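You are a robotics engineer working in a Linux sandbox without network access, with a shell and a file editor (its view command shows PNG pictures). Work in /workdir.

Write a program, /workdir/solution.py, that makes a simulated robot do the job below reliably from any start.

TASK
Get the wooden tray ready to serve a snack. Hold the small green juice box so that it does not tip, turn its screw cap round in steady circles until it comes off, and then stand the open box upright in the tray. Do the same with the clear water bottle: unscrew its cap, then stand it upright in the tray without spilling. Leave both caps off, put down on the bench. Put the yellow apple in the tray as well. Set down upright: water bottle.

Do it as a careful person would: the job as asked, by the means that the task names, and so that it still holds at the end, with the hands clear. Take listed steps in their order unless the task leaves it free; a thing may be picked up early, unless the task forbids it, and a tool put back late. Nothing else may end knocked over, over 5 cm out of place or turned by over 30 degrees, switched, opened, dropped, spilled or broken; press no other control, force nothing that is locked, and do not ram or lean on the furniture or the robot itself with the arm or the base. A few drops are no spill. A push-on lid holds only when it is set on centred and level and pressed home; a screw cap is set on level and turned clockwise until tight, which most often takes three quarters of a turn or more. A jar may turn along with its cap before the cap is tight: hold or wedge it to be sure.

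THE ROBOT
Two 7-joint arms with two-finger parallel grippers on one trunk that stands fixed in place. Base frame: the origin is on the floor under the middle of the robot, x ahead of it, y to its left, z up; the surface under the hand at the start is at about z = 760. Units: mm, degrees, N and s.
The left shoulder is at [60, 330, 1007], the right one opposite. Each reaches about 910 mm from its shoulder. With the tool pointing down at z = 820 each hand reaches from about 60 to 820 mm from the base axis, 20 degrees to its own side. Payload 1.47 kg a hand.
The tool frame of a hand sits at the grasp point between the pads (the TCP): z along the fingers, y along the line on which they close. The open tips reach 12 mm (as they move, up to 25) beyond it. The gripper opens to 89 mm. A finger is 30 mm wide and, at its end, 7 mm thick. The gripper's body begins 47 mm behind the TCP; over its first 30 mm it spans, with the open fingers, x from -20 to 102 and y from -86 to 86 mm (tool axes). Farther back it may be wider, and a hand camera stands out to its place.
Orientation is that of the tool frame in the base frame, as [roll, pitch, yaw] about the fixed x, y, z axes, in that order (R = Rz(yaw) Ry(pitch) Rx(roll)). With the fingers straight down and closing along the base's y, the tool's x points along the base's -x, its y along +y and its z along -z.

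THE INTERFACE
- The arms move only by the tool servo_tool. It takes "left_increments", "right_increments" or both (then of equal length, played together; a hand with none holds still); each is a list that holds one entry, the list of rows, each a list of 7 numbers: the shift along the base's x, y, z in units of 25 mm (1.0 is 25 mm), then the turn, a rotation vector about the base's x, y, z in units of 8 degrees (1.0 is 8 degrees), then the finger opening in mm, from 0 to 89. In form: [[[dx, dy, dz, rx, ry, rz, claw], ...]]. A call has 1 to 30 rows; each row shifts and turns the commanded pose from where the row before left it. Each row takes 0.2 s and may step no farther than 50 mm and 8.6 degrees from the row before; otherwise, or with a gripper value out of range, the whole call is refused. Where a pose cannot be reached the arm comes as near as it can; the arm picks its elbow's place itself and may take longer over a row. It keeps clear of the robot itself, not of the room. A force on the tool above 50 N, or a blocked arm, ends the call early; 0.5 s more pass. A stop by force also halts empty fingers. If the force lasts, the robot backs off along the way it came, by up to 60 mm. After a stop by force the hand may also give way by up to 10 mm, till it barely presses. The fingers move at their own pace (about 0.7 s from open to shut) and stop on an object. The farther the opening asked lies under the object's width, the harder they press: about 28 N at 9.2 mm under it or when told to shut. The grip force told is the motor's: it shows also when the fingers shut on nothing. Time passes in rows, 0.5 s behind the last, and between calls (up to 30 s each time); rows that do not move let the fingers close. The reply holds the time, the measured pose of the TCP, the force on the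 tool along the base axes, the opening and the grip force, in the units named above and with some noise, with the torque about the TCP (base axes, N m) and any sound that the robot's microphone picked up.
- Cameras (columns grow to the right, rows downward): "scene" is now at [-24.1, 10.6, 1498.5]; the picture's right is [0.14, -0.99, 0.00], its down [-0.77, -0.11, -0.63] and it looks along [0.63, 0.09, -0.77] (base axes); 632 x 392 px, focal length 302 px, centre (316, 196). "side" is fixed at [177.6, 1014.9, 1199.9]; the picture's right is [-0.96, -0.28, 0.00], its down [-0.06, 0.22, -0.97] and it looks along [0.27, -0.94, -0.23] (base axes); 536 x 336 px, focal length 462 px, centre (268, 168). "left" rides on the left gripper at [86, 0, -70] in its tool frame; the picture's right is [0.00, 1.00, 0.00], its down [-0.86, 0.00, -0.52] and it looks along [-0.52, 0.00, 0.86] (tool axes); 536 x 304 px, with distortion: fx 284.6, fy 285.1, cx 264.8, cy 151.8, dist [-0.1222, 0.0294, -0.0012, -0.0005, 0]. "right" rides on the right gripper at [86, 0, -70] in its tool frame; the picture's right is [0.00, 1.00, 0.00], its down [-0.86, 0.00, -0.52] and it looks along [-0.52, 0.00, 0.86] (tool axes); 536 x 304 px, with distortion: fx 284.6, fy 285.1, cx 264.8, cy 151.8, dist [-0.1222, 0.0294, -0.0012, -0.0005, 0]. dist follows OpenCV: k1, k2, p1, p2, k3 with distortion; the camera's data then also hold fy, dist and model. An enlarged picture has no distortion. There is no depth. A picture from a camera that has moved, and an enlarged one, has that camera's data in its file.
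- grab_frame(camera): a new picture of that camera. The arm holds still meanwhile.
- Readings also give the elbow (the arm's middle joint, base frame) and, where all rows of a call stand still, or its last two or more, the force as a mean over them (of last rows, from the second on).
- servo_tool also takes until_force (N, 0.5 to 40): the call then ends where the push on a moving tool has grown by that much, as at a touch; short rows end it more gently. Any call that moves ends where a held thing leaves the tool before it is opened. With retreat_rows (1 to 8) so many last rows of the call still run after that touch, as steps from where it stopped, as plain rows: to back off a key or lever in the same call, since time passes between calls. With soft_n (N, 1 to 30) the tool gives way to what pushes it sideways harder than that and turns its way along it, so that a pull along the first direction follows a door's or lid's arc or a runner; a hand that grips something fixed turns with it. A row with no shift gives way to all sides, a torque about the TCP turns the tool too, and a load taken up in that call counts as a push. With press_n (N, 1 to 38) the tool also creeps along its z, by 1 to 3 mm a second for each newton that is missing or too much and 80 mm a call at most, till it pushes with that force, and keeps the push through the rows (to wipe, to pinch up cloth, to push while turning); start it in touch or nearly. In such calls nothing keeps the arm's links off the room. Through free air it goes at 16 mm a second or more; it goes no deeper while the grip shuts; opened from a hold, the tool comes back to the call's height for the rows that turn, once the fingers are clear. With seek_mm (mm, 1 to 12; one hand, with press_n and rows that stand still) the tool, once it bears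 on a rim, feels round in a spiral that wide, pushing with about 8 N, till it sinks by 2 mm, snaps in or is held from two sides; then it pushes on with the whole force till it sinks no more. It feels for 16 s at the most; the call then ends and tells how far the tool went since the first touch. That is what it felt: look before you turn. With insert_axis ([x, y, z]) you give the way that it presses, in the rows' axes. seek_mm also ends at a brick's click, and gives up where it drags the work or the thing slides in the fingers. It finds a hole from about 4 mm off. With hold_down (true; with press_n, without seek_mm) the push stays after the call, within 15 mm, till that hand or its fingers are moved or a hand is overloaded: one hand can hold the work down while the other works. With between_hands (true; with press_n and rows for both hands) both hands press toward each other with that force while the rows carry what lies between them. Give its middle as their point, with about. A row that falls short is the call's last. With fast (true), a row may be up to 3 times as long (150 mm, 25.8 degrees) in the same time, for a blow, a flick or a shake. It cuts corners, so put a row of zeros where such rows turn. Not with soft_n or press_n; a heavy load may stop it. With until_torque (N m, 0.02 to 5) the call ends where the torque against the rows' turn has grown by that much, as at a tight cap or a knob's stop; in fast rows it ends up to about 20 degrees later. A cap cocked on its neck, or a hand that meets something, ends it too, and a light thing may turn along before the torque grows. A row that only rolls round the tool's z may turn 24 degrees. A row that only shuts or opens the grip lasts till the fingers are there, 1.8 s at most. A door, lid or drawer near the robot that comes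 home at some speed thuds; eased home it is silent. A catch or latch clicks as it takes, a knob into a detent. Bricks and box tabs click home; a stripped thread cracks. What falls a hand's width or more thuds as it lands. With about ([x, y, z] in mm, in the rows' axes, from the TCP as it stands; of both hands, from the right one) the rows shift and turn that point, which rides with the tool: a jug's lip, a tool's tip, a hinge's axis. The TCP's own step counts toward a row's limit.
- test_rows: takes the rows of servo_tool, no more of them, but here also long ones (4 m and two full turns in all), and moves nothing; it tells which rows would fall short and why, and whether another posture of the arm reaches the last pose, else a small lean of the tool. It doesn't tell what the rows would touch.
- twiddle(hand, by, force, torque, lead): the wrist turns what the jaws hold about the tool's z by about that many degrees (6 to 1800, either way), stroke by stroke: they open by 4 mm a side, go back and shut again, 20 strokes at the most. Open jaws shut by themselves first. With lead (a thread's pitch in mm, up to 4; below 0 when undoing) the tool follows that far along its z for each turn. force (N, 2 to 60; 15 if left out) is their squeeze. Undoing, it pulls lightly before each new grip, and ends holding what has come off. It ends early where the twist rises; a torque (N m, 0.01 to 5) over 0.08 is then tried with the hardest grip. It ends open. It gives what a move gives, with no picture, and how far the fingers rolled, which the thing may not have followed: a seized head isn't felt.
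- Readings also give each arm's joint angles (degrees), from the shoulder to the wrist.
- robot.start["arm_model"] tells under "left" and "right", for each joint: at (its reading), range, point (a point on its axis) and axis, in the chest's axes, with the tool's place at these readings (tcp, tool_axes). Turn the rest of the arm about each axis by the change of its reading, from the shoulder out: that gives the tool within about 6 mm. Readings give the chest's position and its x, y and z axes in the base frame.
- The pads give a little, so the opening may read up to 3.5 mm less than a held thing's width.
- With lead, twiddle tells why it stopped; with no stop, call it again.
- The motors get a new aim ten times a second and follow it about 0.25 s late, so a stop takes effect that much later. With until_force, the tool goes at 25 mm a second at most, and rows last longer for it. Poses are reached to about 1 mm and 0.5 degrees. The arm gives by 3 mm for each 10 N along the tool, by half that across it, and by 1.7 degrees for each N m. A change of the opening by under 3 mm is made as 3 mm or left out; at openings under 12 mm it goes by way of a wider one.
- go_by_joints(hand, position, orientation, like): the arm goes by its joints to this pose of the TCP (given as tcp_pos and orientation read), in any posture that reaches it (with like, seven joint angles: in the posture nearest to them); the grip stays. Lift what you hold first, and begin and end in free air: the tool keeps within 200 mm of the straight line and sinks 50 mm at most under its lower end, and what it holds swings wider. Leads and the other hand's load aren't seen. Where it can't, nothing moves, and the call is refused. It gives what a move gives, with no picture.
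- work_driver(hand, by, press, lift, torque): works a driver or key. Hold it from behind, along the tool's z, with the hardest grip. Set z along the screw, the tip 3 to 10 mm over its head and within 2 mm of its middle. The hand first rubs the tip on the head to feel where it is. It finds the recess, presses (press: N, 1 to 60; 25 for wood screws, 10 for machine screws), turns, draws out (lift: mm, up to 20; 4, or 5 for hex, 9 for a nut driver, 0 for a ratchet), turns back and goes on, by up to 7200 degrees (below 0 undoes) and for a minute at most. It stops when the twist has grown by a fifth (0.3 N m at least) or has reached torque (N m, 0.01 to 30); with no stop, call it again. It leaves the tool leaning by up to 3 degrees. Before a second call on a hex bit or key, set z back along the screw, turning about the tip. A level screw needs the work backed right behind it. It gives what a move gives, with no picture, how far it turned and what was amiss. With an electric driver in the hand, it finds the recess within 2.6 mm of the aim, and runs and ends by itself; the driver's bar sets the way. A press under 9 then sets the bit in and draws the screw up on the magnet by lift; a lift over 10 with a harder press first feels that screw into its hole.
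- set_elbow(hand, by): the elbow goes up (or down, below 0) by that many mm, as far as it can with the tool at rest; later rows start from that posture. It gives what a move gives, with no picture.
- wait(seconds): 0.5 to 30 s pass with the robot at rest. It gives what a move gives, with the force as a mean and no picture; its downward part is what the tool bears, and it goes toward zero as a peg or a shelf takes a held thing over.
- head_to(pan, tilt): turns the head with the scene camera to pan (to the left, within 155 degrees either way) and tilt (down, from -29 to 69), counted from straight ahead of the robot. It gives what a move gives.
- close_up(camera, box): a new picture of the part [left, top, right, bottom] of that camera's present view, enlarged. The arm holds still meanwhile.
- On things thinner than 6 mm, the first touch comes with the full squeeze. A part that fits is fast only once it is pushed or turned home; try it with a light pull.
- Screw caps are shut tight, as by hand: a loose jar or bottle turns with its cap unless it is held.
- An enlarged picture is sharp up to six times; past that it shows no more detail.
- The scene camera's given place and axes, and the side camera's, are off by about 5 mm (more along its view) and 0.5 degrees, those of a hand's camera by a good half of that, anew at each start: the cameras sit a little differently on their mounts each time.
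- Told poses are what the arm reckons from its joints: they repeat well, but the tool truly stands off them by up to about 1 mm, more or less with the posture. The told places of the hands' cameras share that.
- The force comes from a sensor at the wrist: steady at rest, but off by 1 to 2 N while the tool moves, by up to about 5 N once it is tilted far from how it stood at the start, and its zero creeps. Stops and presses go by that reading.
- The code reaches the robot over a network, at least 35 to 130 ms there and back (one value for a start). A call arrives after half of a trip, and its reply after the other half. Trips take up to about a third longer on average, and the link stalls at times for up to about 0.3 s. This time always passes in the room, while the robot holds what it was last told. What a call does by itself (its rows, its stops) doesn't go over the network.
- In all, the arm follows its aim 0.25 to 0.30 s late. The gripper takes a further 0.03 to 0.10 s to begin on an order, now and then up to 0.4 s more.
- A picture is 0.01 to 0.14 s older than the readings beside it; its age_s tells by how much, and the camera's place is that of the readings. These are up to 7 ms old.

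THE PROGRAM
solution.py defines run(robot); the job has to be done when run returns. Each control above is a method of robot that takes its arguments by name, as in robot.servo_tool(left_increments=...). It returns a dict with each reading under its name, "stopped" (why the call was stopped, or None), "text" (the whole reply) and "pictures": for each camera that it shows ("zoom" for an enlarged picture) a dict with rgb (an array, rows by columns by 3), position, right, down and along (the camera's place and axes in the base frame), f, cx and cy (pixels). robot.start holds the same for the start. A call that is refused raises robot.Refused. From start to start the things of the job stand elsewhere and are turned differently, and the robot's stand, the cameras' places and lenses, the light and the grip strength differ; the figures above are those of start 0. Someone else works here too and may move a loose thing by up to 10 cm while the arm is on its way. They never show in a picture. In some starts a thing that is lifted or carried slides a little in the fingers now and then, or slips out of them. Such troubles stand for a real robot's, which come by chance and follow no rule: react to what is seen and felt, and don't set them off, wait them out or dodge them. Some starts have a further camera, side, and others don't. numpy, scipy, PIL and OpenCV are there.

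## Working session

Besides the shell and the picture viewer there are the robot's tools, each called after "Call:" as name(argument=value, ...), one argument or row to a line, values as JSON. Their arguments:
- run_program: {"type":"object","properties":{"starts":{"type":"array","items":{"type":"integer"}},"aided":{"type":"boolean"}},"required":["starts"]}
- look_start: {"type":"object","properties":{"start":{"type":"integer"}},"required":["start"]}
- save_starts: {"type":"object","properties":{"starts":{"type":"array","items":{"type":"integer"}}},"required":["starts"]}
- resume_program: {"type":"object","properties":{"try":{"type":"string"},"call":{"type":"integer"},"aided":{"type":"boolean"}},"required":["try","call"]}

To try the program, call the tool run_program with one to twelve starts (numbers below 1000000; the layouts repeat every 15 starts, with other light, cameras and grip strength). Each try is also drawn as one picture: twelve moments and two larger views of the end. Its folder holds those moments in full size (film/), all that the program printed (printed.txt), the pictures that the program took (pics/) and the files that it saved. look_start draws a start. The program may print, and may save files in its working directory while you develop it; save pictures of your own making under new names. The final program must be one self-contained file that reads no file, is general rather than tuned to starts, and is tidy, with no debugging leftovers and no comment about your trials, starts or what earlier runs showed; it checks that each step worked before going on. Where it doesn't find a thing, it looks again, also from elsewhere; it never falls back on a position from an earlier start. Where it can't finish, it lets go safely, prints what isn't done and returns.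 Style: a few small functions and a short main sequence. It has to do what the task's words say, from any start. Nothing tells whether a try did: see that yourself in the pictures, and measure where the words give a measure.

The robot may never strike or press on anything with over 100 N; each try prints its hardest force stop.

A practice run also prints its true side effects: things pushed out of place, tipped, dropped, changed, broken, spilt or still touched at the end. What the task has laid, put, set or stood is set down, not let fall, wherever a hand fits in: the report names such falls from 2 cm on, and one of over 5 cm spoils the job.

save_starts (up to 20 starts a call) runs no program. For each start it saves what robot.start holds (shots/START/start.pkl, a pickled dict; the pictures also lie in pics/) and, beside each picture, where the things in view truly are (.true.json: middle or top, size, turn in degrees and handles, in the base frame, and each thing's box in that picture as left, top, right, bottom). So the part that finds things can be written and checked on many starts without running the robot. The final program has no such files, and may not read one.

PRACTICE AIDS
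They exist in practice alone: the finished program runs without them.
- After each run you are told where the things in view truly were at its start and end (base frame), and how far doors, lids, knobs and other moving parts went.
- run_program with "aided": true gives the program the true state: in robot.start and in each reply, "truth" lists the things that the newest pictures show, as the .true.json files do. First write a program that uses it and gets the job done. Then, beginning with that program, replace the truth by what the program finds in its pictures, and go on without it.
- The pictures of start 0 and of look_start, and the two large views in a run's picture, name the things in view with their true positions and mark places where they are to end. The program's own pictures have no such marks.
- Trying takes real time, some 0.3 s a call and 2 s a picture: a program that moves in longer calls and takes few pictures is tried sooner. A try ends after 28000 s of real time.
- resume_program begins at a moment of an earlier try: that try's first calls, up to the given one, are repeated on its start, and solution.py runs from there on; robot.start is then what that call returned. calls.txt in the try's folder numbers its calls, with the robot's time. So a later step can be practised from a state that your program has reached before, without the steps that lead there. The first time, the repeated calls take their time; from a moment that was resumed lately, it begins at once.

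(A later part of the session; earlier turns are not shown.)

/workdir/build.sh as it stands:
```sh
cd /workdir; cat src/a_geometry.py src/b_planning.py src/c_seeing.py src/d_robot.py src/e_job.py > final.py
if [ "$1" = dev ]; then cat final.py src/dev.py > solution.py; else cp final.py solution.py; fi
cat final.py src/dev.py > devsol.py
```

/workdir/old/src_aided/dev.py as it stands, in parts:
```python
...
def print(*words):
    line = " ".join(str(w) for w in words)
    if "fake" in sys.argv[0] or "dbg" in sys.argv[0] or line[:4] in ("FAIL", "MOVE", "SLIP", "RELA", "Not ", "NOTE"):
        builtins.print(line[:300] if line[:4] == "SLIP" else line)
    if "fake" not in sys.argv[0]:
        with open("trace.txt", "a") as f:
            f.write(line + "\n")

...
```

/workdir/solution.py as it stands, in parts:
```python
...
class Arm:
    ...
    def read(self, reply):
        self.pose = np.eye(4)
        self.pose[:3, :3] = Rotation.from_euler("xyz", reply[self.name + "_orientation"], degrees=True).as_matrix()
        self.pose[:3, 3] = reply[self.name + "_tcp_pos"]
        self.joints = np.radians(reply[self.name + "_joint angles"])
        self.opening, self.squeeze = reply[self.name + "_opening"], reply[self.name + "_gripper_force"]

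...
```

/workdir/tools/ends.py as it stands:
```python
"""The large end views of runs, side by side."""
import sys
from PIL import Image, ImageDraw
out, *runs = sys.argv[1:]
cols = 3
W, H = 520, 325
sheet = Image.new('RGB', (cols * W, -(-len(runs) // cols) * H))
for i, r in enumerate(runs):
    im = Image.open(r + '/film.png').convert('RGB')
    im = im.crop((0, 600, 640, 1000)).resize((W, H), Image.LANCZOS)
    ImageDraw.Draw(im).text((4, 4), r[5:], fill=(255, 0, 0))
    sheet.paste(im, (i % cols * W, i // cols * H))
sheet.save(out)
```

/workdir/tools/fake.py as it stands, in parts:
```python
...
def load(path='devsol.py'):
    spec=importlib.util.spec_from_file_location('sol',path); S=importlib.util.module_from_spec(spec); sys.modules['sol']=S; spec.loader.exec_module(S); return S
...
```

View /workdir/view/ends014.png

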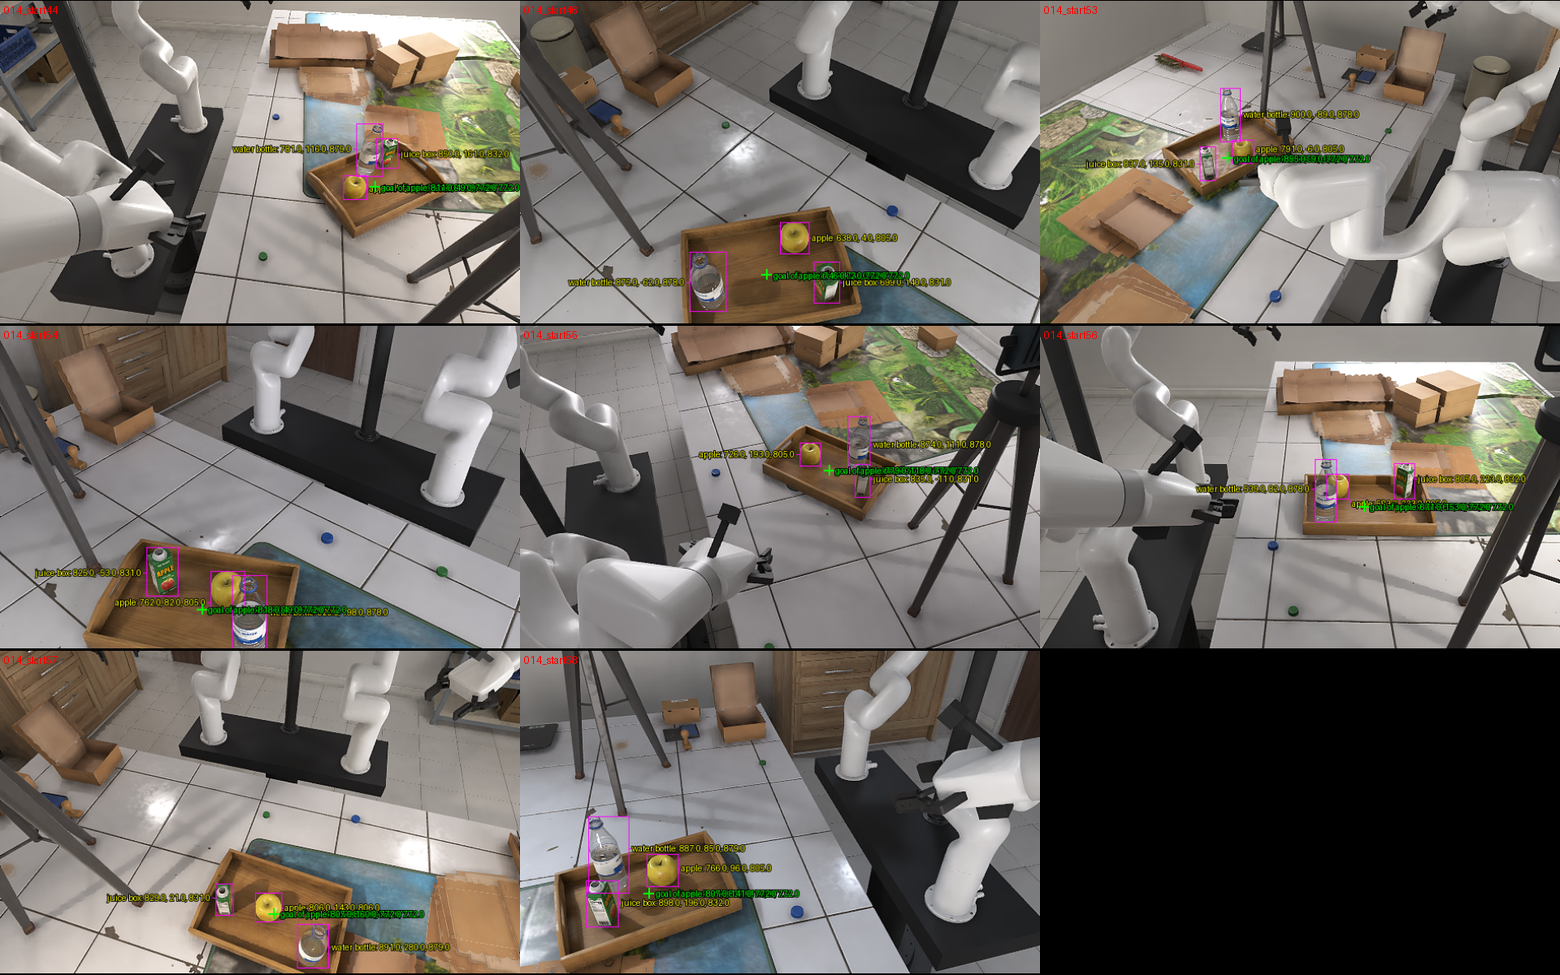

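```bash
cd /workdir && sh build.sh && python - <<'EOF'
import ast,re
src=open('solution.py').read(); tree=ast.parse(src)
names=[a.asname or a.name for n in tree.body if isinstance(n,(ast.Import,ast.ImportFrom)) for a in n.names]
names+=[n.name for n in ast.walk(tree) if isinstance(n,(ast.FunctionDef,ast.ClassDef))]
names+=[t.id for n in tree.body if isinstance(n,ast.Assign) for x in n.targets for t in ast.walk(x) if isinstance(t,ast.Name)]
print('used once:',[n for n in set(names) if len(re.findall(r'\b'+n+r'\b',src))<2])
print('lines',src.count('\n'),'longest',max(map(len,src.splitlines())),'longest function',max((n.end_lineno-n.lineno+1,n.name) for n in ast.walk(tree) if isinstance(n,ast.FunctionDef)))
print(re.findall(r'.*(?:open\(|pickle|truth|print\(|trace|debug|TODO).*',src))
EOF
sed -n '/^def take/,$p' solution.py
```

```text
used once: ['run']
lines 1025 longest 120 longest function (22, 'carry')
['            print(f"Not done: {\'; \'.join(task for task, _, _ in left)}. The reason: {problem}.")']
def take(robot, thing, plans):
    """Close a hand on a thing, watching on the way that it still stands there; gives that arm."""
    plan = robot.swing(plans)
    arm, (entry, near, grip) = plan.arm, plan.route
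    robot.fingers(arm, thing.opening)
    for pose in (entry, (entry + near) / 2):
        robot.move(arm, [pose], 25, until_force=8)
        view = robot.view(arm)
        if keep_track(robot, view, thing):
            raise Failed(f"something near the {thing.name} has been moved")
        if view.shows(thing, thing.foot, 40):
            view.confirm(thing)
    robot.move(arm, [near], 25, until_force=8)
    shift = (robot.view(arm).confirm(thing).foot - thing.foot) / 2
    robot.move(arm, [moved(near, by=shift), moved(grip, by=shift)], 25, until_force=8)
    robot.grip(arm, thing)
    thing.foot, view = np.array([*arm.pose[:2, 3], thing.foot[2]]), robot.view(arm)
    thing.yaw += wrapped(heading_of(arm.pose) - thing.yaw, 90)
    if view.shows(thing, thing.foot):
        thing.foot = view.confirm(thing).foot
    return arm


def in_hand(thing, grip, pose):
    """A thing as it stands once the tool that gripped it has come to this pose."""
    foot = placed(pose @ np.linalg.inv(grip), thing.foot[None])[0]
    return replace(thing, foot=foot, yaw=thing.yaw + heading_of(pose) - heading_of(grip))


def carry(robot, thing, plans):
    """Take a held thing along the best plan, watching how it sits in the fingers, and set it down."""
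    if not plans:
        raise Failed(f"there is no way to carry the {thing.name}")
    arm, (grip, lifted, bend, over, end, *_) = plans[0].arm, plans[0].route
    arm.way_back, sag = [grip, *arm.way_back], 0.0
    for pose, speed in ((moved(grip, up=20), 25), (lifted, 50), (bend, 100), (over, 100)):
        robot.move(arm, [moved(pose, up=sag)], speed)
        sag = robot.view(arm).sag(in_hand(thing, grip, arm.pose))
        if not arm.holds(thing) or (sag > 20 and pose is not over):
            raise Failed(f"the {thing.name} has slipped")
        arm.way_back.insert(0, arm.pose)
    landed = in_hand(thing, grip, end)
    if tray_depth(landed.foot, robot.tray) > 0:
        check_tray(robot, robot.other(arm))
    robot.lower(arm, end)
    if arm.pose[2, 3] > end[2, 3] + sag + 22:
        raise Failed(f"the {thing.name} has come down on something")
    thing.foot, thing.yaw = landed.foot, landed.yaw
    robot.release(arm)
    robot.view(arm).confirm(thing)
    robot.withdraw(arm)


def transport(robot, thing, plans, places):
    arm = take(robot, thing, plans)
    carry(robot, thing, plan_carry(robot, arm, arm.joints, arm.pose, thing, places))


def rearrange(robot, thing, places):
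    """Move a thing to one of these places on the bench, if a hand can."""
    plans = plan_pick(robot, thing, places)
    if plans:
        transport(robot, thing, plans, places)
        survey(robot, thing)


def hold(robot, thing):
    """Grip a container from the side, first moving it into the open if it is hemmed in; gives that arm."""
    def plan_here():
        return plan_hold(robot, thing, [(thing.foot, heading, 0) for heading in headings_for(thing)])

    plans = plan_here()
    if not plans or plans[0].score < 25 + 5 * robot.setbacks:
        stands = [(spot, heading, np.linalg.norm(spot - thing.foot) / 30)
                  for spot, _ in bench_spots(robot, thing, 80) for heading in range(-135, 136, 30)]
        good = [(*stands[plan.index][:2], -plan.score) for plan in plan_hold(robot, thing, stands)]
        rearrange(robot, thing, [(spot, wrapped(heading - headings_for(thing)), cost) for spot, heading, cost in good])
        plans = plan_here()
    return take(robot, thing, plans)


def grip_cap(robot, holder, thing):
    """Close the other hand on the cap, centred between two opposite views, in which the camera's errors cancel."""
    arm, feet = robot.other(holder), []
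    sweep = robot.swing(plan_turn(robot, holder, holder.joints, thing)).route[1:4]
    robot.fingers(arm, thing.cap.opening)
    for poses in (sweep, sweep[::-1]):
        robot.move(arm, [moved(pose, up=60) for pose in poses])
        feet.append(robot.view(arm).confirm(thing).foot)
    grip = sweep[0].copy()
    grip[:2, 3] = np.mean(feet, 0)[:2]
    robot.move(arm, [moved(grip, up=60), grip], 25, until_force=8)
    robot.grip(arm, thing.cap)
    return arm


def unscrew(robot, arm, cap):
    """Turn a gripped cap half a turn at a time until it comes off, and lift it."""
    closed = arm.asked
    for _ in range(8):
        if "come off" in str(robot.call("twiddle", hand=arm.name, by=-180, lead=-3, force=25, torque=1.5)):
            arm.asked, arm.way_back = closed, [arm.pose]
            robot.move(arm, [moved(arm.pose, up=40)], 25, until_force=8)
            if not arm.holds(cap):
                raise Failed(f"the {cap.name} has slipped")
            cap.foot = arm.pose[:3, 3] - cap.grip_height * UP
            return
        robot.fingers(arm, cap.opening - 4)
        robot.move(arm, [carried(arm.pose, arm.pose[:3, 3], arm.pose[:3, 3], turn) for turn in (-90, -180)])
    raise Failed(f"the {cap.name} does not come off")


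# ---------------------------------------------------------------- the job

def uncap(robot, thing):
    """See to it that a container's cap is off and lies on the bench; a hand may go on holding the container."""
    cap = thing.cap
    survey(robot, thing)
    if thing.is_open:
        survey(robot, cap)
        if tray_depth(cap.foot, robot.tray) > 0:
            places = cap_places(robot, cap)
            transport(robot, cap, plan_pick(robot, cap, places), places)
        return
    holder = hold(robot, thing)
    arm = grip_cap(robot, holder, thing)
    unscrew(robot, arm, cap)
    thing.is_open = True
    plans = plan_carry(robot, arm, arm.joints, arm.pose, cap, cap_places(robot, cap))
    if not plans:
        robot.withdraw(holder)
        plans = plan_carry(robot, arm, arm.joints, arm.pose, cap, cap_places(robot, cap))
    carry(robot, cap, plans)


def serve(robot, thing, *later):
    """See to it that a thing stands in the tray, leaving room for the later ones."""
    for arm in robot.arms:
        if arm.load is thing:
            plans = plan_carry(robot, arm, arm.joints, arm.pose, thing, tray_places(robot, thing, later))
            if plans and plans[0].score > -25:
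                return carry(robot, thing, plans)
            robot.withdraw(arm)
    survey(robot, robot.tray, thing)
    if tray_depth(thing.foot, robot.tray) > thing.radius:
        return
    places = tray_places(robot, thing, later)
    plans = plan_pick(robot, thing, places)
    if not plans or plans[0].score < -25:
        rearrange(robot, thing, [(spot, TURNS, abs(spot[1] - 40) / 5) for spot, _ in bench_spots(robot, thing, 90)])
        plans = plan_pick(robot, thing, places)
    transport(robot, thing, plans, places)


def persist(robot, step, things):
    """Try a step till it works; after each setback both hands put back what they hold and clear the bench."""
    for setbacks in range(8):
        robot.setbacks = setbacks
        try:
            if setbacks:
                robot.clear_hands()
            return step(robot, *things)
        except Failed as problem:
            reason = problem
    robot.clear_hands()
    raise reason


def run(controls):
    box, bottle, apple, tray = make_box(), make_bottle(), make_apple(), make_tray()
    robot = Robot(controls, tray, [box, bottle, apple])
    job = [("uncap the juice box", uncap, [box]),
           ("stand the juice box in the tray", serve, [box, bottle, apple]),
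           ("uncap the water bottle", uncap, [bottle]),
           ("stand the water bottle in the tray", serve, [bottle, apple]),
           ("put the apple in the tray", serve, [apple])]
    checks = [(f"check the step '{task}'", step, things[:1]) for task, step, things in job]
    steps = [("find the things", survey, [tray, bottle, apple, box]), *job, *checks]
    for done, (_, step, things) in enumerate(steps):
        try:
            persist(robot, step, things)
        except Failed as problem:
            left = steps[done:max(done, len(job)) + 1]
            print(f"Not done: {'; '.join(task for task, _, _ in left)}. The reason: {problem}.")
            return
```

Call:
run_program(
  starts=[60,61,62,63,64,65,66,67],
)

```text
start 60: the program ran to its end; ended at 660 s after 284 calls; force stops 0; side effects: none; picture: runs/015_start60/film.png
truly, at the start (base frame, mm): juice box middle [305.0, -120.0, 819.0], turned -60.0 degrees; tray top [824.0, 182.0, 772.0], turned 6.0 degrees; water bottle middle [276.0, 391.0, 866.0], turned -90.0 degrees; apple middle [359.0, -306.0, 793.0], turned -148.0 degrees; lid middle [276.0, 391.0, 970.0], turned -90.0 degrees; lid middle [305.0, -120.0, 876.0], turned -60.0 degrees
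truly, at the end (base frame, mm): juice box middle [887.0, 151.0, 831.0], turned 62.0 degrees; tray top [824.0, 182.0, 772.0], turned 6.0 degrees; water bottle middle [800.0, 248.0, 879.0], turned -170.0 degrees; apple middle [746.0, 103.0, 805.0], turned -128.0 degrees; scalloped lunch box front skirt middle [370.0, -815.0, 1010.0], turned to 89.3 degrees (shut 0.0, open 90.0)
truly, parts that move: scalloped lunch box front skirt turns from 0 (shut) to 90 (open) degrees: 89.3 at the start, 89.3 to 89.3 on the way, 89.3 at the end; scalloped lunch box front wall turns from 0 (shut) to 90 (open) degrees: 89.3 at the start, 89.3 to 89.3 on the way, 89.3 at the end; scalloped lunch box right front flap turns from 0 (shut) to 90 (open) degrees: 89.7 at the start, 89.7 to 89.7 on the way, 89.7 at the end; scalloped lunch box left front flap turns from 0 (shut) to 90 (open) degrees: 89.7 at the start, 89.7 to 89.7 on the way, 89.7 at the end; scalloped lunch box left wall turns from 0 (shut) to 90 (open) degrees: 89.3 at the start, 89.3 to 89.3 on the way, 89.3 at the end; scalloped lunch box right wall turns from 0 (shut) to 90 (open) degrees: 89.3 at the start, 89.3 to 89.3 on the way, 89.3 at the end; scalloped lunch box left back flap turns from 0 (shut) to 90 (open) degrees: 89.7 at the start, 89.7 to 89.7 on the way, 89.7 at the end; scalloped lunch box left skirt turns from 0 (shut) to 90 (open) degrees: 89.3 at the start, 89.3 to 89.3 on the way, 89.3 at the end

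start 61: the program ran to its end; ended at 702 s after 320 calls; force stops 0; side effects: none; picture: runs/015_start61/film.png
truly, at the start (base frame, mm): juice box middle [386.0, -97.0, 819.0], turned -70.0 degrees; tray top [746.0, -2.0, 772.0], turned 139.0 degrees; water bottle middle [347.0, -2.0, 866.0], turned 26.0 degrees; apple middle [467.0, -295.0, 793.0], turned -91.0 degrees; lid middle [347.0, -2.0, 970.0], turned 26.0 degrees; lid middle [386.0, -97.0, 876.0], turned -70.0 degrees
truly, at the end (base frame, mm): juice box middle [704.0, 138.0, 831.0], turned -173.0 degrees; tray top [746.0, -2.0, 772.0], turned 139.0 degrees; water bottle middle [770.0, -111.0, 878.0], turned 106.0 degrees; apple middle [660.0, 32.0, 805.0], turned -150.0 degrees
truly, parts that move: scalloped lunch box front wall turns from 0 (shut) to 90 (open) degrees: 89.3 at the start, 89.3 to 89.3 on the way, 89.3 at the end; scalloped lunch box left front flap turns from 0 (shut) to 90 (open) degrees: 89.7 at the start, 89.7 to 89.7 on the way, 89.7 at the end; scalloped lunch box right front flap turns from 0 (shut) to 90 (open) degrees: 89.7 at the start, 89.7 to 89.7 on the way, 89.7 at the end; scalloped lunch box left wall turns from 0 (shut) to 90 (open) degrees: 89.3 at the start, 89.3 to 89.3 on the way, 89.3 at the end; scalloped lunch box right wall turns from 0 (shut) to 90 (open) degrees: 89.3 at the start, 89.3 to 89.3 on the way, 89.3 at the end; box blank right back flap turns from 0 (shut) to 90 (open) degrees: 0 at the start, 0 to 0 on the way, 0 at the end; box blank right skirt turns from 0 (shut) to 90 (open) degrees: 148.2 at the start, 148.2 to 148.2 on the way, 148.2 at the end; box blank right wall turns from 0 (shut) to 90 (open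) degrees: -0 at the start, -0 to -0 on the way, -0 at the end

start 62: the program ran to its end; ended at 737 s after 308 calls; force stops 0; side effects: none; picture: runs/015_start62/film.png
truly, at the start (base frame, mm): juice box middle [371.0, 193.0, 819.0], turned 83.0 degrees; tray top [736.0, 176.0, 772.0], turned -176.0 degrees; water bottle middle [407.0, 341.0, 866.0], turned -16.0 degrees; apple middle [314.0, -154.0, 793.0], turned -158.0 degrees; lid middle [407.0, 341.0, 970.0], turned -17.0 degrees; lid middle [371.0, 193.0, 876.0], turned 83.0 degrees
truly, at the end (base frame, mm): juice box middle [871.0, 153.0, 831.0], turned 5.0 degrees; tray top [736.0, 176.0, 772.0], turned -176.0 degrees; water bottle middle [786.0, 255.0, 878.0], turned -76.0 degrees; apple middle [649.0, 172.0, 805.0], turned -158.0 degrees
truly, parts that move: sixth folded box blank right back flap turns from 0 (shut) to 90 (open) degrees: -0.3 at the start, -0.3 to -0.3 on the way, -0.3 at the end; fourth folded box blank left back flap turns from 0 (shut) to 90 (open) degrees: 0.5 at the start, 0.5 to 0.5 on the way, 0.5 at the end; seventh folded box blank right back flap turns from 0 (shut) to 90 (open) degrees: -0.1 at the start, -0.1 to -0.1 on the way, -0.1 at the end; first folded box blank right back flap turns from 0 (shut) to 90 (open) degrees: 0 at the start, 0 to 0 on the way, 0 at the end; sixth folded box blank right skirt turns from 0 (shut) to 90 (open) degrees: 0.2 at the start, 0.2 to 0.2 on the way, 0.2 at the end; fourth folded box blank left skirt turns from 0 (shut) to 90 (open) degrees: -0.2 at the start, -0.2 to -0.2 on the way, -0.2 at the end; first folded box blank right skirt turns from 0 (shut) to 90 (open) degrees: 0 at the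 start, 0 to 0 on the way, 0 at the end; seventh folded box blank right skirt turns from 0 (shut) to 90 (open) degrees: 0 at the start, 0 to 0 on the way, 0 at the end

start 63: the program ran to its end; ended at 843 s after 354 calls; force stops 0; side effects: none; picture: runs/015_start63/film.png
truly, at the start (base frame, mm): juice box middle [342.0, 2.0, 819.0], turned -110.0 degrees; tray top [810.0, 49.0, 772.0], turned 163.0 degrees; water bottle middle [444.0, 341.0, 866.0], turned -30.0 degrees; apple middle [404.0, -343.0, 793.0], turned 109.0 degrees; lid middle [444.0, 341.0, 970.0], turned -30.0 degrees; lid middle [342.0, 2.0, 876.0], turned -110.0 degrees
truly, at the end (base frame, mm): juice box middle [891.0, 105.0, 831.0], turned -26.0 degrees; tray top [810.0, 49.0, 772.0], turned 163.0 degrees; water bottle middle [882.0, -46.0, 878.0], turned -65.0 degrees; apple middle [752.0, 37.0, 805.0], turned 147.0 degrees
truly, parts that move: scalloped lunch box front wall turns from 0 (shut) to 90 (open) degrees: 89.3 at the start, 89.3 to 89.3 on the way, 89.3 at the end; scalloped lunch box right front flap turns from 0 (shut) to 90 (open) degrees: 89.7 at the start, 89.7 to 89.7 on the way, 89.7 at the end; scalloped lunch box left front flap turns from 0 (shut) to 90 (open) degrees: 89.7 at the start, 89.7 to 89.7 on the way, 89.7 at the end; box blank right back flap turns from 0 (shut) to 90 (open) degrees: 0 at the start, 0 to 0 on the way, 0 at the end; box blank right wall turns from 0 (shut) to 90 (open) degrees: -0 at the start, -0 to -0 on the way, -0 at the end; box blank right skirt turns from 0 (shut) to 90 (open) degrees: 148.2 at the start, 148.2 to 148.2 on the way, 148.2 at the end; box blank right front flap turns from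 0 (shut) to 90 (open) degrees: -0 at the start, -0 to -0 on the way, -0 at the end; box blank lid turns from -179 (shut) to 0 (open) degrees: -179.1 at the start, -179.1 to -179.1 on the way, -179.1 at the end

start 64: the program ran to its end; ended at 768 s after 332 calls; force stops 0; side effects: none; picture: runs/015_start64/film.png
truly, at the start (base frame, mm): juice box middle [351.0, 34.0, 819.0], turned 76.0 degrees; tray top [590.0, 183.0, 772.0], turned 91.0 degrees; water bottle middle [372.0, 284.0, 866.0], turned -110.0 degrees; apple middle [283.0, -222.0, 793.0], turned -40.0 degrees; lid middle [372.0, 284.0, 970.0], turned -110.0 degrees; lid middle [351.0, 34.0, 876.0], turned 76.0 degrees
truly, at the end (base frame, mm): juice box middle [618.0, 321.0, 831.0], turned -5.0 degrees; tray top [590.0, 183.0, 772.0], turned 91.0 degrees; water bottle middle [622.0, 252.0, 878.0], turned -105.0 degrees; apple middle [590.0, 103.0, 805.0], turned -40.0 degrees
truly, parts that move: box blank right back flap turns from 0 (shut) to 90 (open) degrees: 0 at the start, 0 to 0 on the way, 0 at the end; box blank right skirt turns from 0 (shut) to 90 (open) degrees: 148.2 at the start, 148.2 to 148.2 on the way, 148.2 at the end; box blank lid turns from -179 (shut) to 0 (open) degrees: -179.1 at the start, -179.1 to -179.1 on the way, -179.1 at the end; box blank right wall turns from 0 (shut) to 90 (open) degrees: -0 at the start, -0 to -0 on the way, -0 at the end; box blank left back flap turns from 0 (shut) to 90 (open) degrees: 0 at the start, 0 to 0 on the way, 0 at the end; box blank left skirt turns from 0 (shut) to 90 (open) degrees: 84 at the start, 84 to 84 on the way, 84 at the end; box blank right lid flap turns from 0 (shut)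 to 90 (open) degrees: 160.2 at the start, 160.2 to 160.2 on the way, 160.2 at the end; first folded box blank left back flap turns from 0 (shut) to 90 (open) degrees: -0 at the start, -0 to -0 on the way, -0 at the end

start 65: the program ran to its end; ended at 662 s after 291 calls; force stops 0; side effects: none; picture: runs/015_start65/film.png
truly, at the start (base frame, mm): juice box middle [299.0, -16.0, 819.0], turned -105.0 degrees; tray top [739.0, 199.0, 772.0], turned -179.0 degrees; water bottle middle [369.0, 117.0, 866.0], turned -178.0 degrees; apple middle [408.0, -235.0, 793.0], turned -178.0 degrees; lid middle [369.0, 117.0, 970.0], turned -178.0 degrees; lid middle [299.0, -16.0, 876.0], turned -105.0 degrees
truly, at the end (base frame, mm): juice box middle [872.0, 278.0, 832.0], turned -43.0 degrees; tray top [739.0, 199.0, 772.0], turned -179.0 degrees; water bottle middle [604.0, 276.0, 879.0], turned 164.0 degrees; apple middle [792.0, 202.0, 806.0], turned -78.0 degrees
truly, parts that move: scalloped lunch box front wall turns from 0 (shut) to 90 (open) degrees: 89.3 at the start, 89.3 to 89.3 on the way, 89.3 at the end; scalloped lunch box left front flap turns from 0 (shut) to 90 (open) degrees: 89.7 at the start, 89.7 to 89.7 on the way, 89.7 at the end; scalloped lunch box right front flap turns from 0 (shut) to 90 (open) degrees: 89.7 at the start, 89.7 to 89.7 on the way, 89.7 at the end; scalloped lunch box left wall turns from 0 (shut) to 90 (open) degrees: 89.3 at the start, 89.3 to 89.3 on the way, 89.3 at the end; scalloped lunch box right wall turns from 0 (shut) to 90 (open) degrees: 89.3 at the start, 89.3 to 89.3 on the way, 89.3 at the end; scalloped lunch box left skirt turns from 0 (shut) to 90 (open) degrees: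 89.3 at the start, 89.3 to 89.3 on the way, 89.3 at the end; scalloped lunch box back wall turns from 0 (shut) to 90 (open) degrees: 89.3 at the start, 89.3 to 89.3 on the way, 89.3 at the end; scalloped lunch box right back flap turns from 0 (shut) to 90 (open) degrees: 89.7 at the start, 89.7 to 89.7 on the way, 89.7 at the end

start 66: the program ran to its end; ended at 594 s after 264 calls; force stops 0; side effects: none; picture: runs/015_start66/film.png
truly, at the start (base frame, mm): juice box middle [308.0, 205.0, 819.0], turned -130.0 degrees; tray top [795.0, 75.0, 772.0], turned 52.0 degrees; water bottle middle [426.0, 49.0, 866.0], turned 135.0 degrees; apple middle [433.0, -104.0, 793.0], turned 10.0 degrees; lid middle [426.0, 49.0, 970.0], turned 135.0 degrees; lid middle [308.0, 205.0, 876.0], turned -130.0 degrees
truly, at the end (base frame, mm): juice box middle [861.0, 153.0, 831.0], turned -48.0 degrees; tray top [795.0, 75.0, 772.0], turned 52.0 degrees; water bottle middle [826.0, 228.0, 878.0], turned -164.0 degrees; apple middle [767.0, -13.0, 805.0], turned 11.0 degrees
truly, parts that move: scalloped lunch box front wall turns from 0 (shut) to 90 (open) degrees: 89.3 at the start, 89.3 to 89.3 on the way, 89.3 at the end; scalloped lunch box right front flap turns from 0 (shut) to 90 (open) degrees: 89.7 at the start, 89.7 to 89.7 on the way, 89.7 at the end; scalloped lunch box left front flap turns from 0 (shut) to 90 (open) degrees: 89.7 at the start, 89.7 to 89.7 on the way, 89.7 at the end; box blank right back flap turns from 0 (shut) to 90 (open) degrees: 0 at the start, 0 to 0 on the way, 0 at the end; box blank right skirt turns from 0 (shut) to 90 (open) degrees: 148.2 at the start, 148.2 to 148.2 on the way, 148.2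 at the end; box blank right wall turns from 0 (shut) to 90 (open) degrees: -0 at the start, -0 to -0 on the way, -0 at the end; box blank lid turns from -179 (shut) to 0 (open) degrees: -179.1 at the start, -179.1 to -179.1 on the way, -179.1 at the end; box blank right lid flap turns from 0 (shut) to 90 (open) degrees: 160.2 at the start, 160.2 to 160.2 on the way, 160.2 at the end

start 67: the program ran to its end; ended at 708 s after 308 calls; force stops 0; side effects: none; picture: runs/015_start67/film.png
truly, at the start (base frame, mm): juice box middle [510.0, 246.0, 819.0], turned 147.0 degrees; tray top [799.0, 176.0, 772.0], turned 4.0 degrees; water bottle middle [379.0, 30.0, 866.0], turned -78.0 degrees; apple middle [403.0, -239.0, 793.0], turned -131.0 degrees; lid middle [379.0, 30.0, 970.0], turned -78.0 degrees; lid middle [510.0, 246.0, 876.0], turned 147.0 degrees
truly, at the end (base frame, mm): juice box middle [892.0, 215.0, 831.0], turned 169.0 degrees; tray top [799.0, 176.0, 772.0], turned 4.0 degrees; water bottle middle [827.0, 106.0, 878.0], turned 23.0 degrees; apple middle [745.0, 173.0, 805.0], turned -91.0 degrees; scalloped lunch box front skirt middle [470.0, -815.0, 1010.0], turned to 89.3 degrees (shut 0.0, open 90.0); scalloped lunch box right skirt middle [376.0, -787.0, 926.0], turned to 89.3 degrees (shut 0.0, open 90.0)
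truly, parts that move: scalloped lunch box front skirt turns from 0 (shut) to 90 (open) degrees: 89.3 at the start, 89.3 to 89.3 on the way, 89.3 at the end; scalloped lunch box right skirt turns from 0 (shut) to 90 (open) degrees: 89.3 at the start, 89.3 to 89.3 on the way, 89.3 at the end; box blank right back flap turns from 0 (shut) to 90 (open) degrees: 0 at the start, 0 to 0 on the way, 0 at the end; scalloped lunch box front wall turns from 0 (shut) to 90 (open) degrees: 89.3 at the start, 89.3 to 89.3 on the way, 89.3 at the end; scalloped lunch box right front flap turns from 0 (shut) to 90 (open) degrees: 89.7 at the start, 89.7 to 89.7 on the way, 89.7 at the end; scalloped lunch box left front flap turns from 0 (shut) to 90 (open) degrees: 89.7 at the start, 89.7 to 89.7 on the way, 89.7 at the end; scalloped lunch box right wall turns from 0 (shut) to 90 (open) degrees: 89.3 at the start, 89.3 to 89.3 on the way, 89.3 at the end; scalloped lunch box left wall turns from 0 (shut) to 90 (open) degrees: 89.3 at the start, 89.3 to 89.3 on the way, 89.3 at the end
```

```bash
cd /workdir; cmp solution.py final.py && cmp solution.py runs/015_start60/solution.py && echo same; wc -c runs/015_*/printed.txt | head -8; for r in runs/015_*; do echo "$r twiddles $(grep -c twiddle $r/calls.txt) grips $(grep -c wait $r/calls.txt)"; done; grep -E "twiddle" runs/015_start63/calls.txt; python tools/ends.py view/ends015.png runs/015_*
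```

```text
same
0 runs/015_start60/printed.txt
0 runs/015_start61/printed.txt
0 runs/015_start62/printed.txt
0 runs/015_start63/printed.txt
0 runs/015_start64/printed.txt
0 runs/015_start65/printed.txt
0 runs/015_start66/printed.txt
0 runs/015_start67/printed.txt
runs/015_start60 twiddles 4 grips 7
runs/015_start61 twiddles 4 grips 8
runs/015_start62 twiddles 4 grips 8
runs/015_start63 twiddles 4 grips 9
runs/015_start64 twiddles 4 grips 9
runs/015_start65 twiddles 4 grips 7
runs/015_start66 twiddles 4 grips 6
runs/015_start67 twiddles 4 grips 8
110 275.5 s twiddle
114 294.2 s twiddle
202 496.5 s twiddle
206 515.4 s twiddle
```

View /workdir/view/ends015.png

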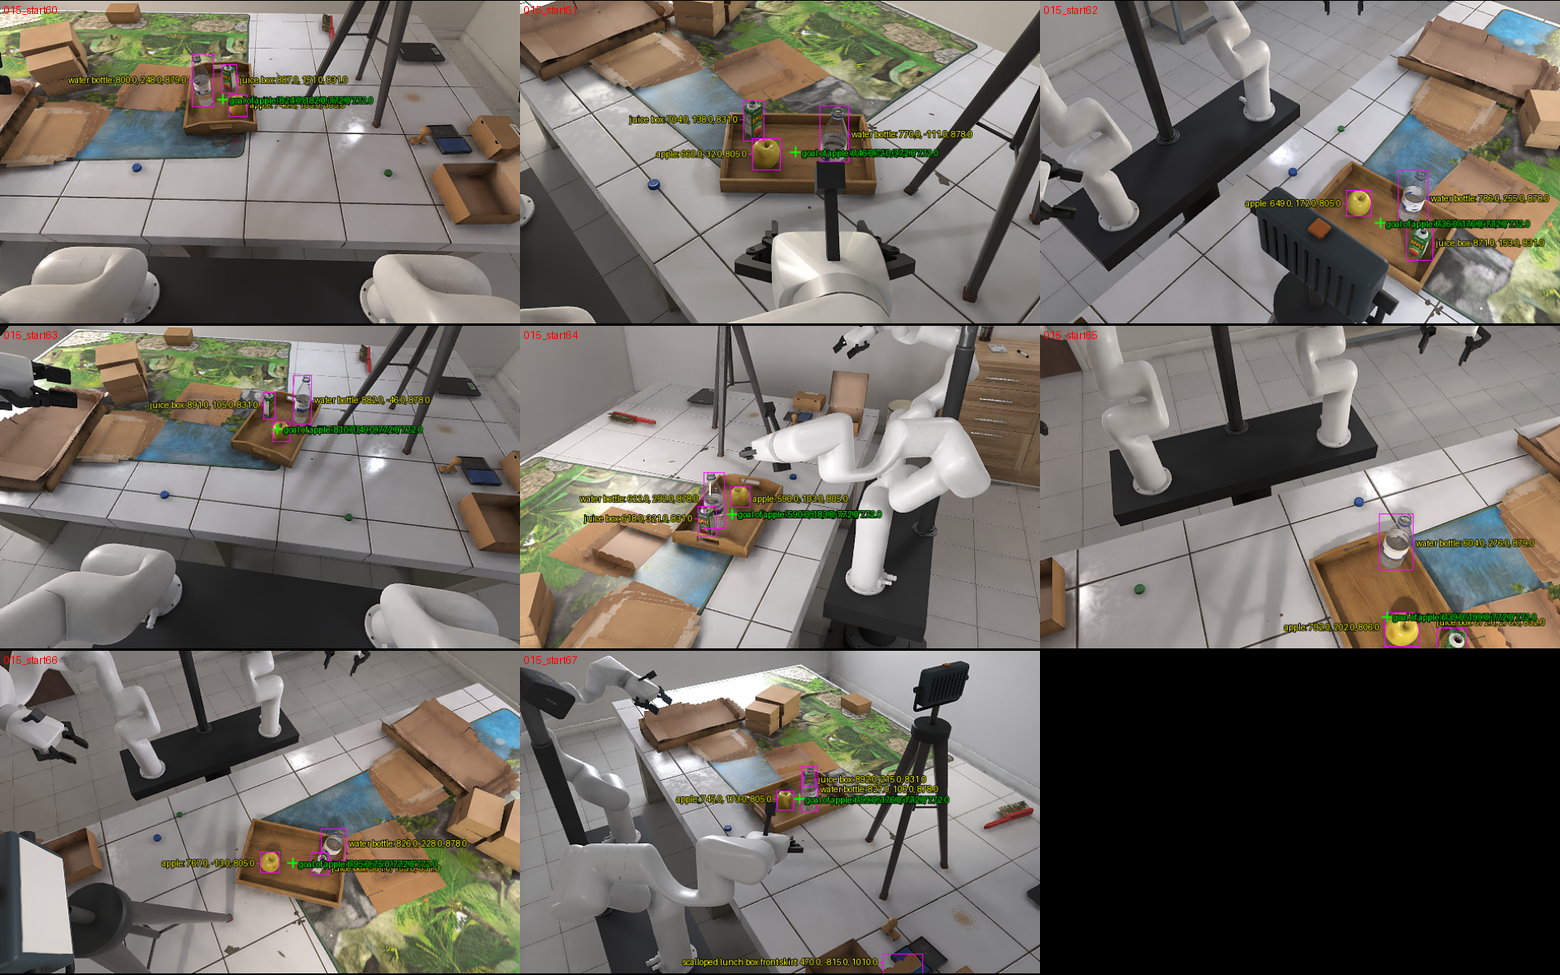

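```bash
cd /workdir && ls runs/015_start61/pics | head -4; ls runs/015_start61/pics | wc -l; for s in 60 61 62 63 64 65 66 67; do echo -n "$s "; awk '{c=$4; printf "%s", (c=="go_by_joints"?"j":c=="servo_tool"?"s":c=="grab_frame"?"P":c=="wait"?"W":c=="twiddle"?"T":"?")}' runs/015_start$s/calls.txt | sed -E 's/j+/j/g' | grep -oE "W[^W]*" | cut -c1-26 | tr '\n' ' '; echo; done
python - <<'EOF'
import glob
from PIL import Image, ImageDraw
rows=[]
for s in (61,64,67):
    fs=sorted(glob.glob(f'/workdir/runs/015_start{s}/pics/*.png'))[-10:]
    rows.append([fs[i] for i in (0,1,4,5)])
sheet=Image.new('RGB',(4*380,3*216))
for r,fs in enumerate(rows):
    for c,f in enumerate(fs):
        im=Image.open(f).convert('RGB').resize((380,216)); ImageDraw.Draw(im).text((3,3),f.split('/')[3][4:]+' '+f.split('/')[-1],fill=(255,0,0)); sheet.paste(im,(c*380,r*216))
sheet.save('/workdir/view/caps015.png')
EOF
```

```text
000_left.json
000_left.png
000_right.json
000_right.png
180
60 WPjsssPssPss WTsssTssPsPsPsPssssPsjsssj WPsPsPsPsPPssssPsjPjssPsPs WPjsssPssPss WTsssTssPsPsPsPsssssPsjsss WPsPsPsPsPPssssPsjPjPjssPs WPsPsPsPsPPssssPsjPjPjPjPj 
61 WPsPsPsPsPssssPsjPjssPsPsP WPjsssPssPss WTsssTssPsPsPsPssssPsjsssj WPsPsPsPsPPssssPsjPjssPsPs WPjsssPssPss WTsssTssPsPsPsPsssssPsjsss WPsPsPsPsPPssssPsjPjPjssPs WPsPsPsPsPPssssPsjPjPjPjPj 
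62 WPsPsPsPsPssssPsjPjssPsPsP WPjsssPssPss WTsssTssPsPsPsPsssssPsjsss WPsPsPsPsPPssssPsjPjssPsPs WPjsssPssPss WTsssTssssjsPsPsPsPsssssPs WPsPsPsPsPPssssPsjPjPjssPs WPsPsPsPsPPssssPsjPjPjPjPj 
63 WPsPsPssssssjPjssPsPsPss WPsPsPsPsPssssPsjPjssPsPsP WPjsssPssPss WTsssTssPsPsPsPssssPsjsssj WPsPsPsPsPPssssPsjPjssPsPs WPjsssPssPss WTsssTssPsPsPsPsssssPsjsss WPsPsPsPsPPssssPsjPjPjssPs WPsPsPsPsPPssssPsjPjPjPjPj 
64 WPsPsPsPsPssssPsjPjssPsPsP WPjsssPssPss WTsssTssPsPsPsPssssPsjsssj WPsPsPsPsPPssssPsjPjssPsPs WPjsssPssPss WTsssTssssjsPsPsPsPsssssPs WPsPsssssjPjPjssPsPsPss WPsPsPsPsPPssssPsjPjPjssPs WPsPsPsPsPPssssPsjPjPjPjPj 
65 WPsPsPsPsPssssPsjPjssPsPsP WPjsssPssPss WTsssTssPsPsPsPssssPsjsssj WPsPsPsPsPPssssPsjPjssPsPs WPjsssPssPss WTsssTssPsPsPsPsssssPsjsPs WPsPsPsPsPPssssPsjPjPjPjPj 
66 WPjsssPssPss WTsssTssPsPsPsPssssPsjsssj WPsPsPsPsPPssssPsjPjssPsPs WPjsssPssPss WTsssTssPsPsPsPsssssPsjsPs WPsPsPsPsPPssssPsjPjPjPjPj 
67 WPsPsPsPsPssssPsjPjssPsPsP WPjsssPssPss WTsssTssPsPsPsPssssPsjsssj WPsPsPsPsPPssssPsjPjssPsPs WPjsssPssPss WTsssTssPsPsPsPsssssPsjsss WPsPsPsPsPPssssPsjPjPjssPs WPsPsPsPsPPssssPsjPjPjPjPj 
```

View /workdir/view/caps015.png

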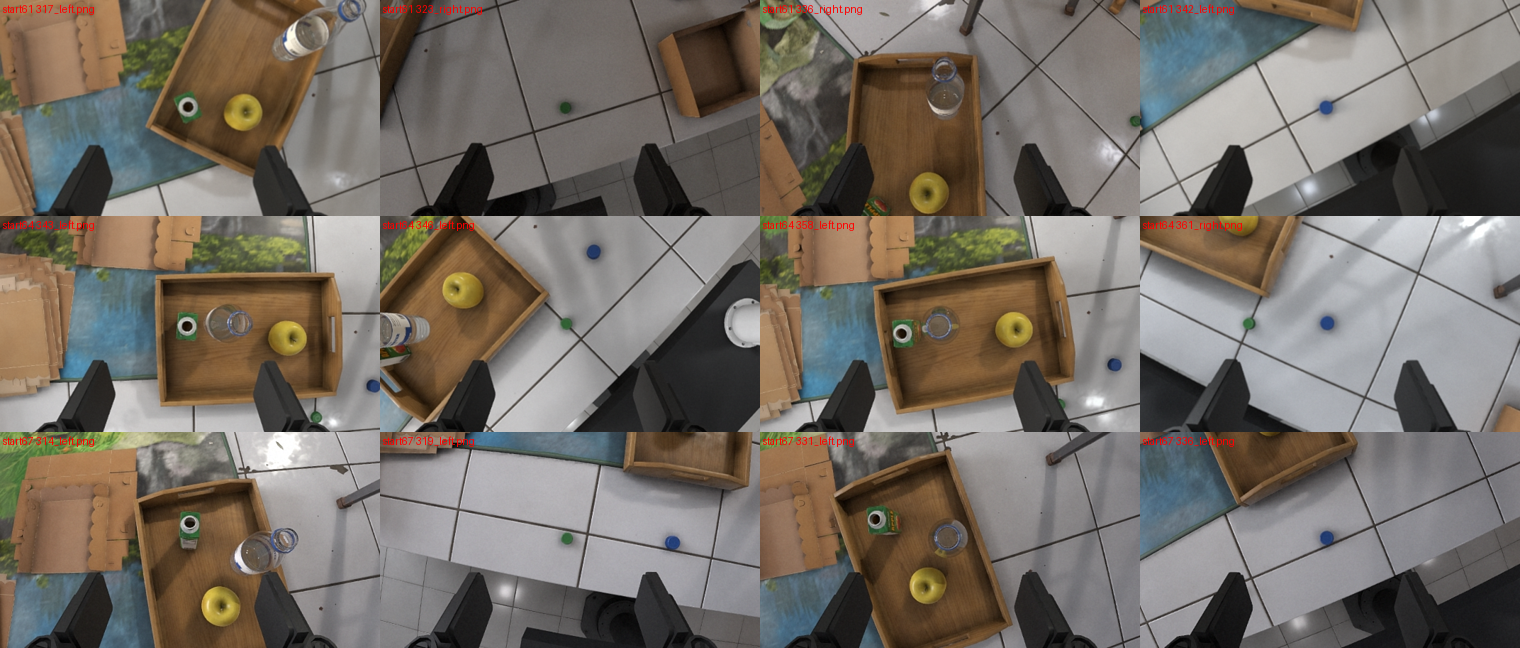

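```bash
cd /workdir && python - <<'EOF'
import glob,re,json
from PIL import Image, ImageDraw
rows=[]
for s,k in ((63,0),(64,6)):
    calls=[l.split()[3] for l in open(f'runs/015_start{s}/calls.txt')]
    w=[i for i,c in enumerate(calls) if c=='wait'][k]; n=sum(c=='grab_frame' for c in calls[:w])
    fs=[f for f in sorted(glob.glob(f'runs/015_start{s}/pics/*.png')) if '/000_' not in f]
    rows.append(fs[n:n+3])
sheet=Image.new('RGB',(3*440,2*250))
for r,fs in enumerate(rows):
    for c,f in enumerate(fs):
        z=json.load(open(f[:-3]+'json')); z=z.get('position') or z.get('pos')
        im=Image.open(f).convert('RGB').resize((440,250)); ImageDraw.Draw(im).text((3,3),f"{f.split('/')[1][4:]} {f.split('/')[-1]} cam {z}",fill=(255,0,0)); sheet.paste(im,(c*440,r*250))
sheet.save('view/slips015.png')
EOF
```

```text
(no output)
```

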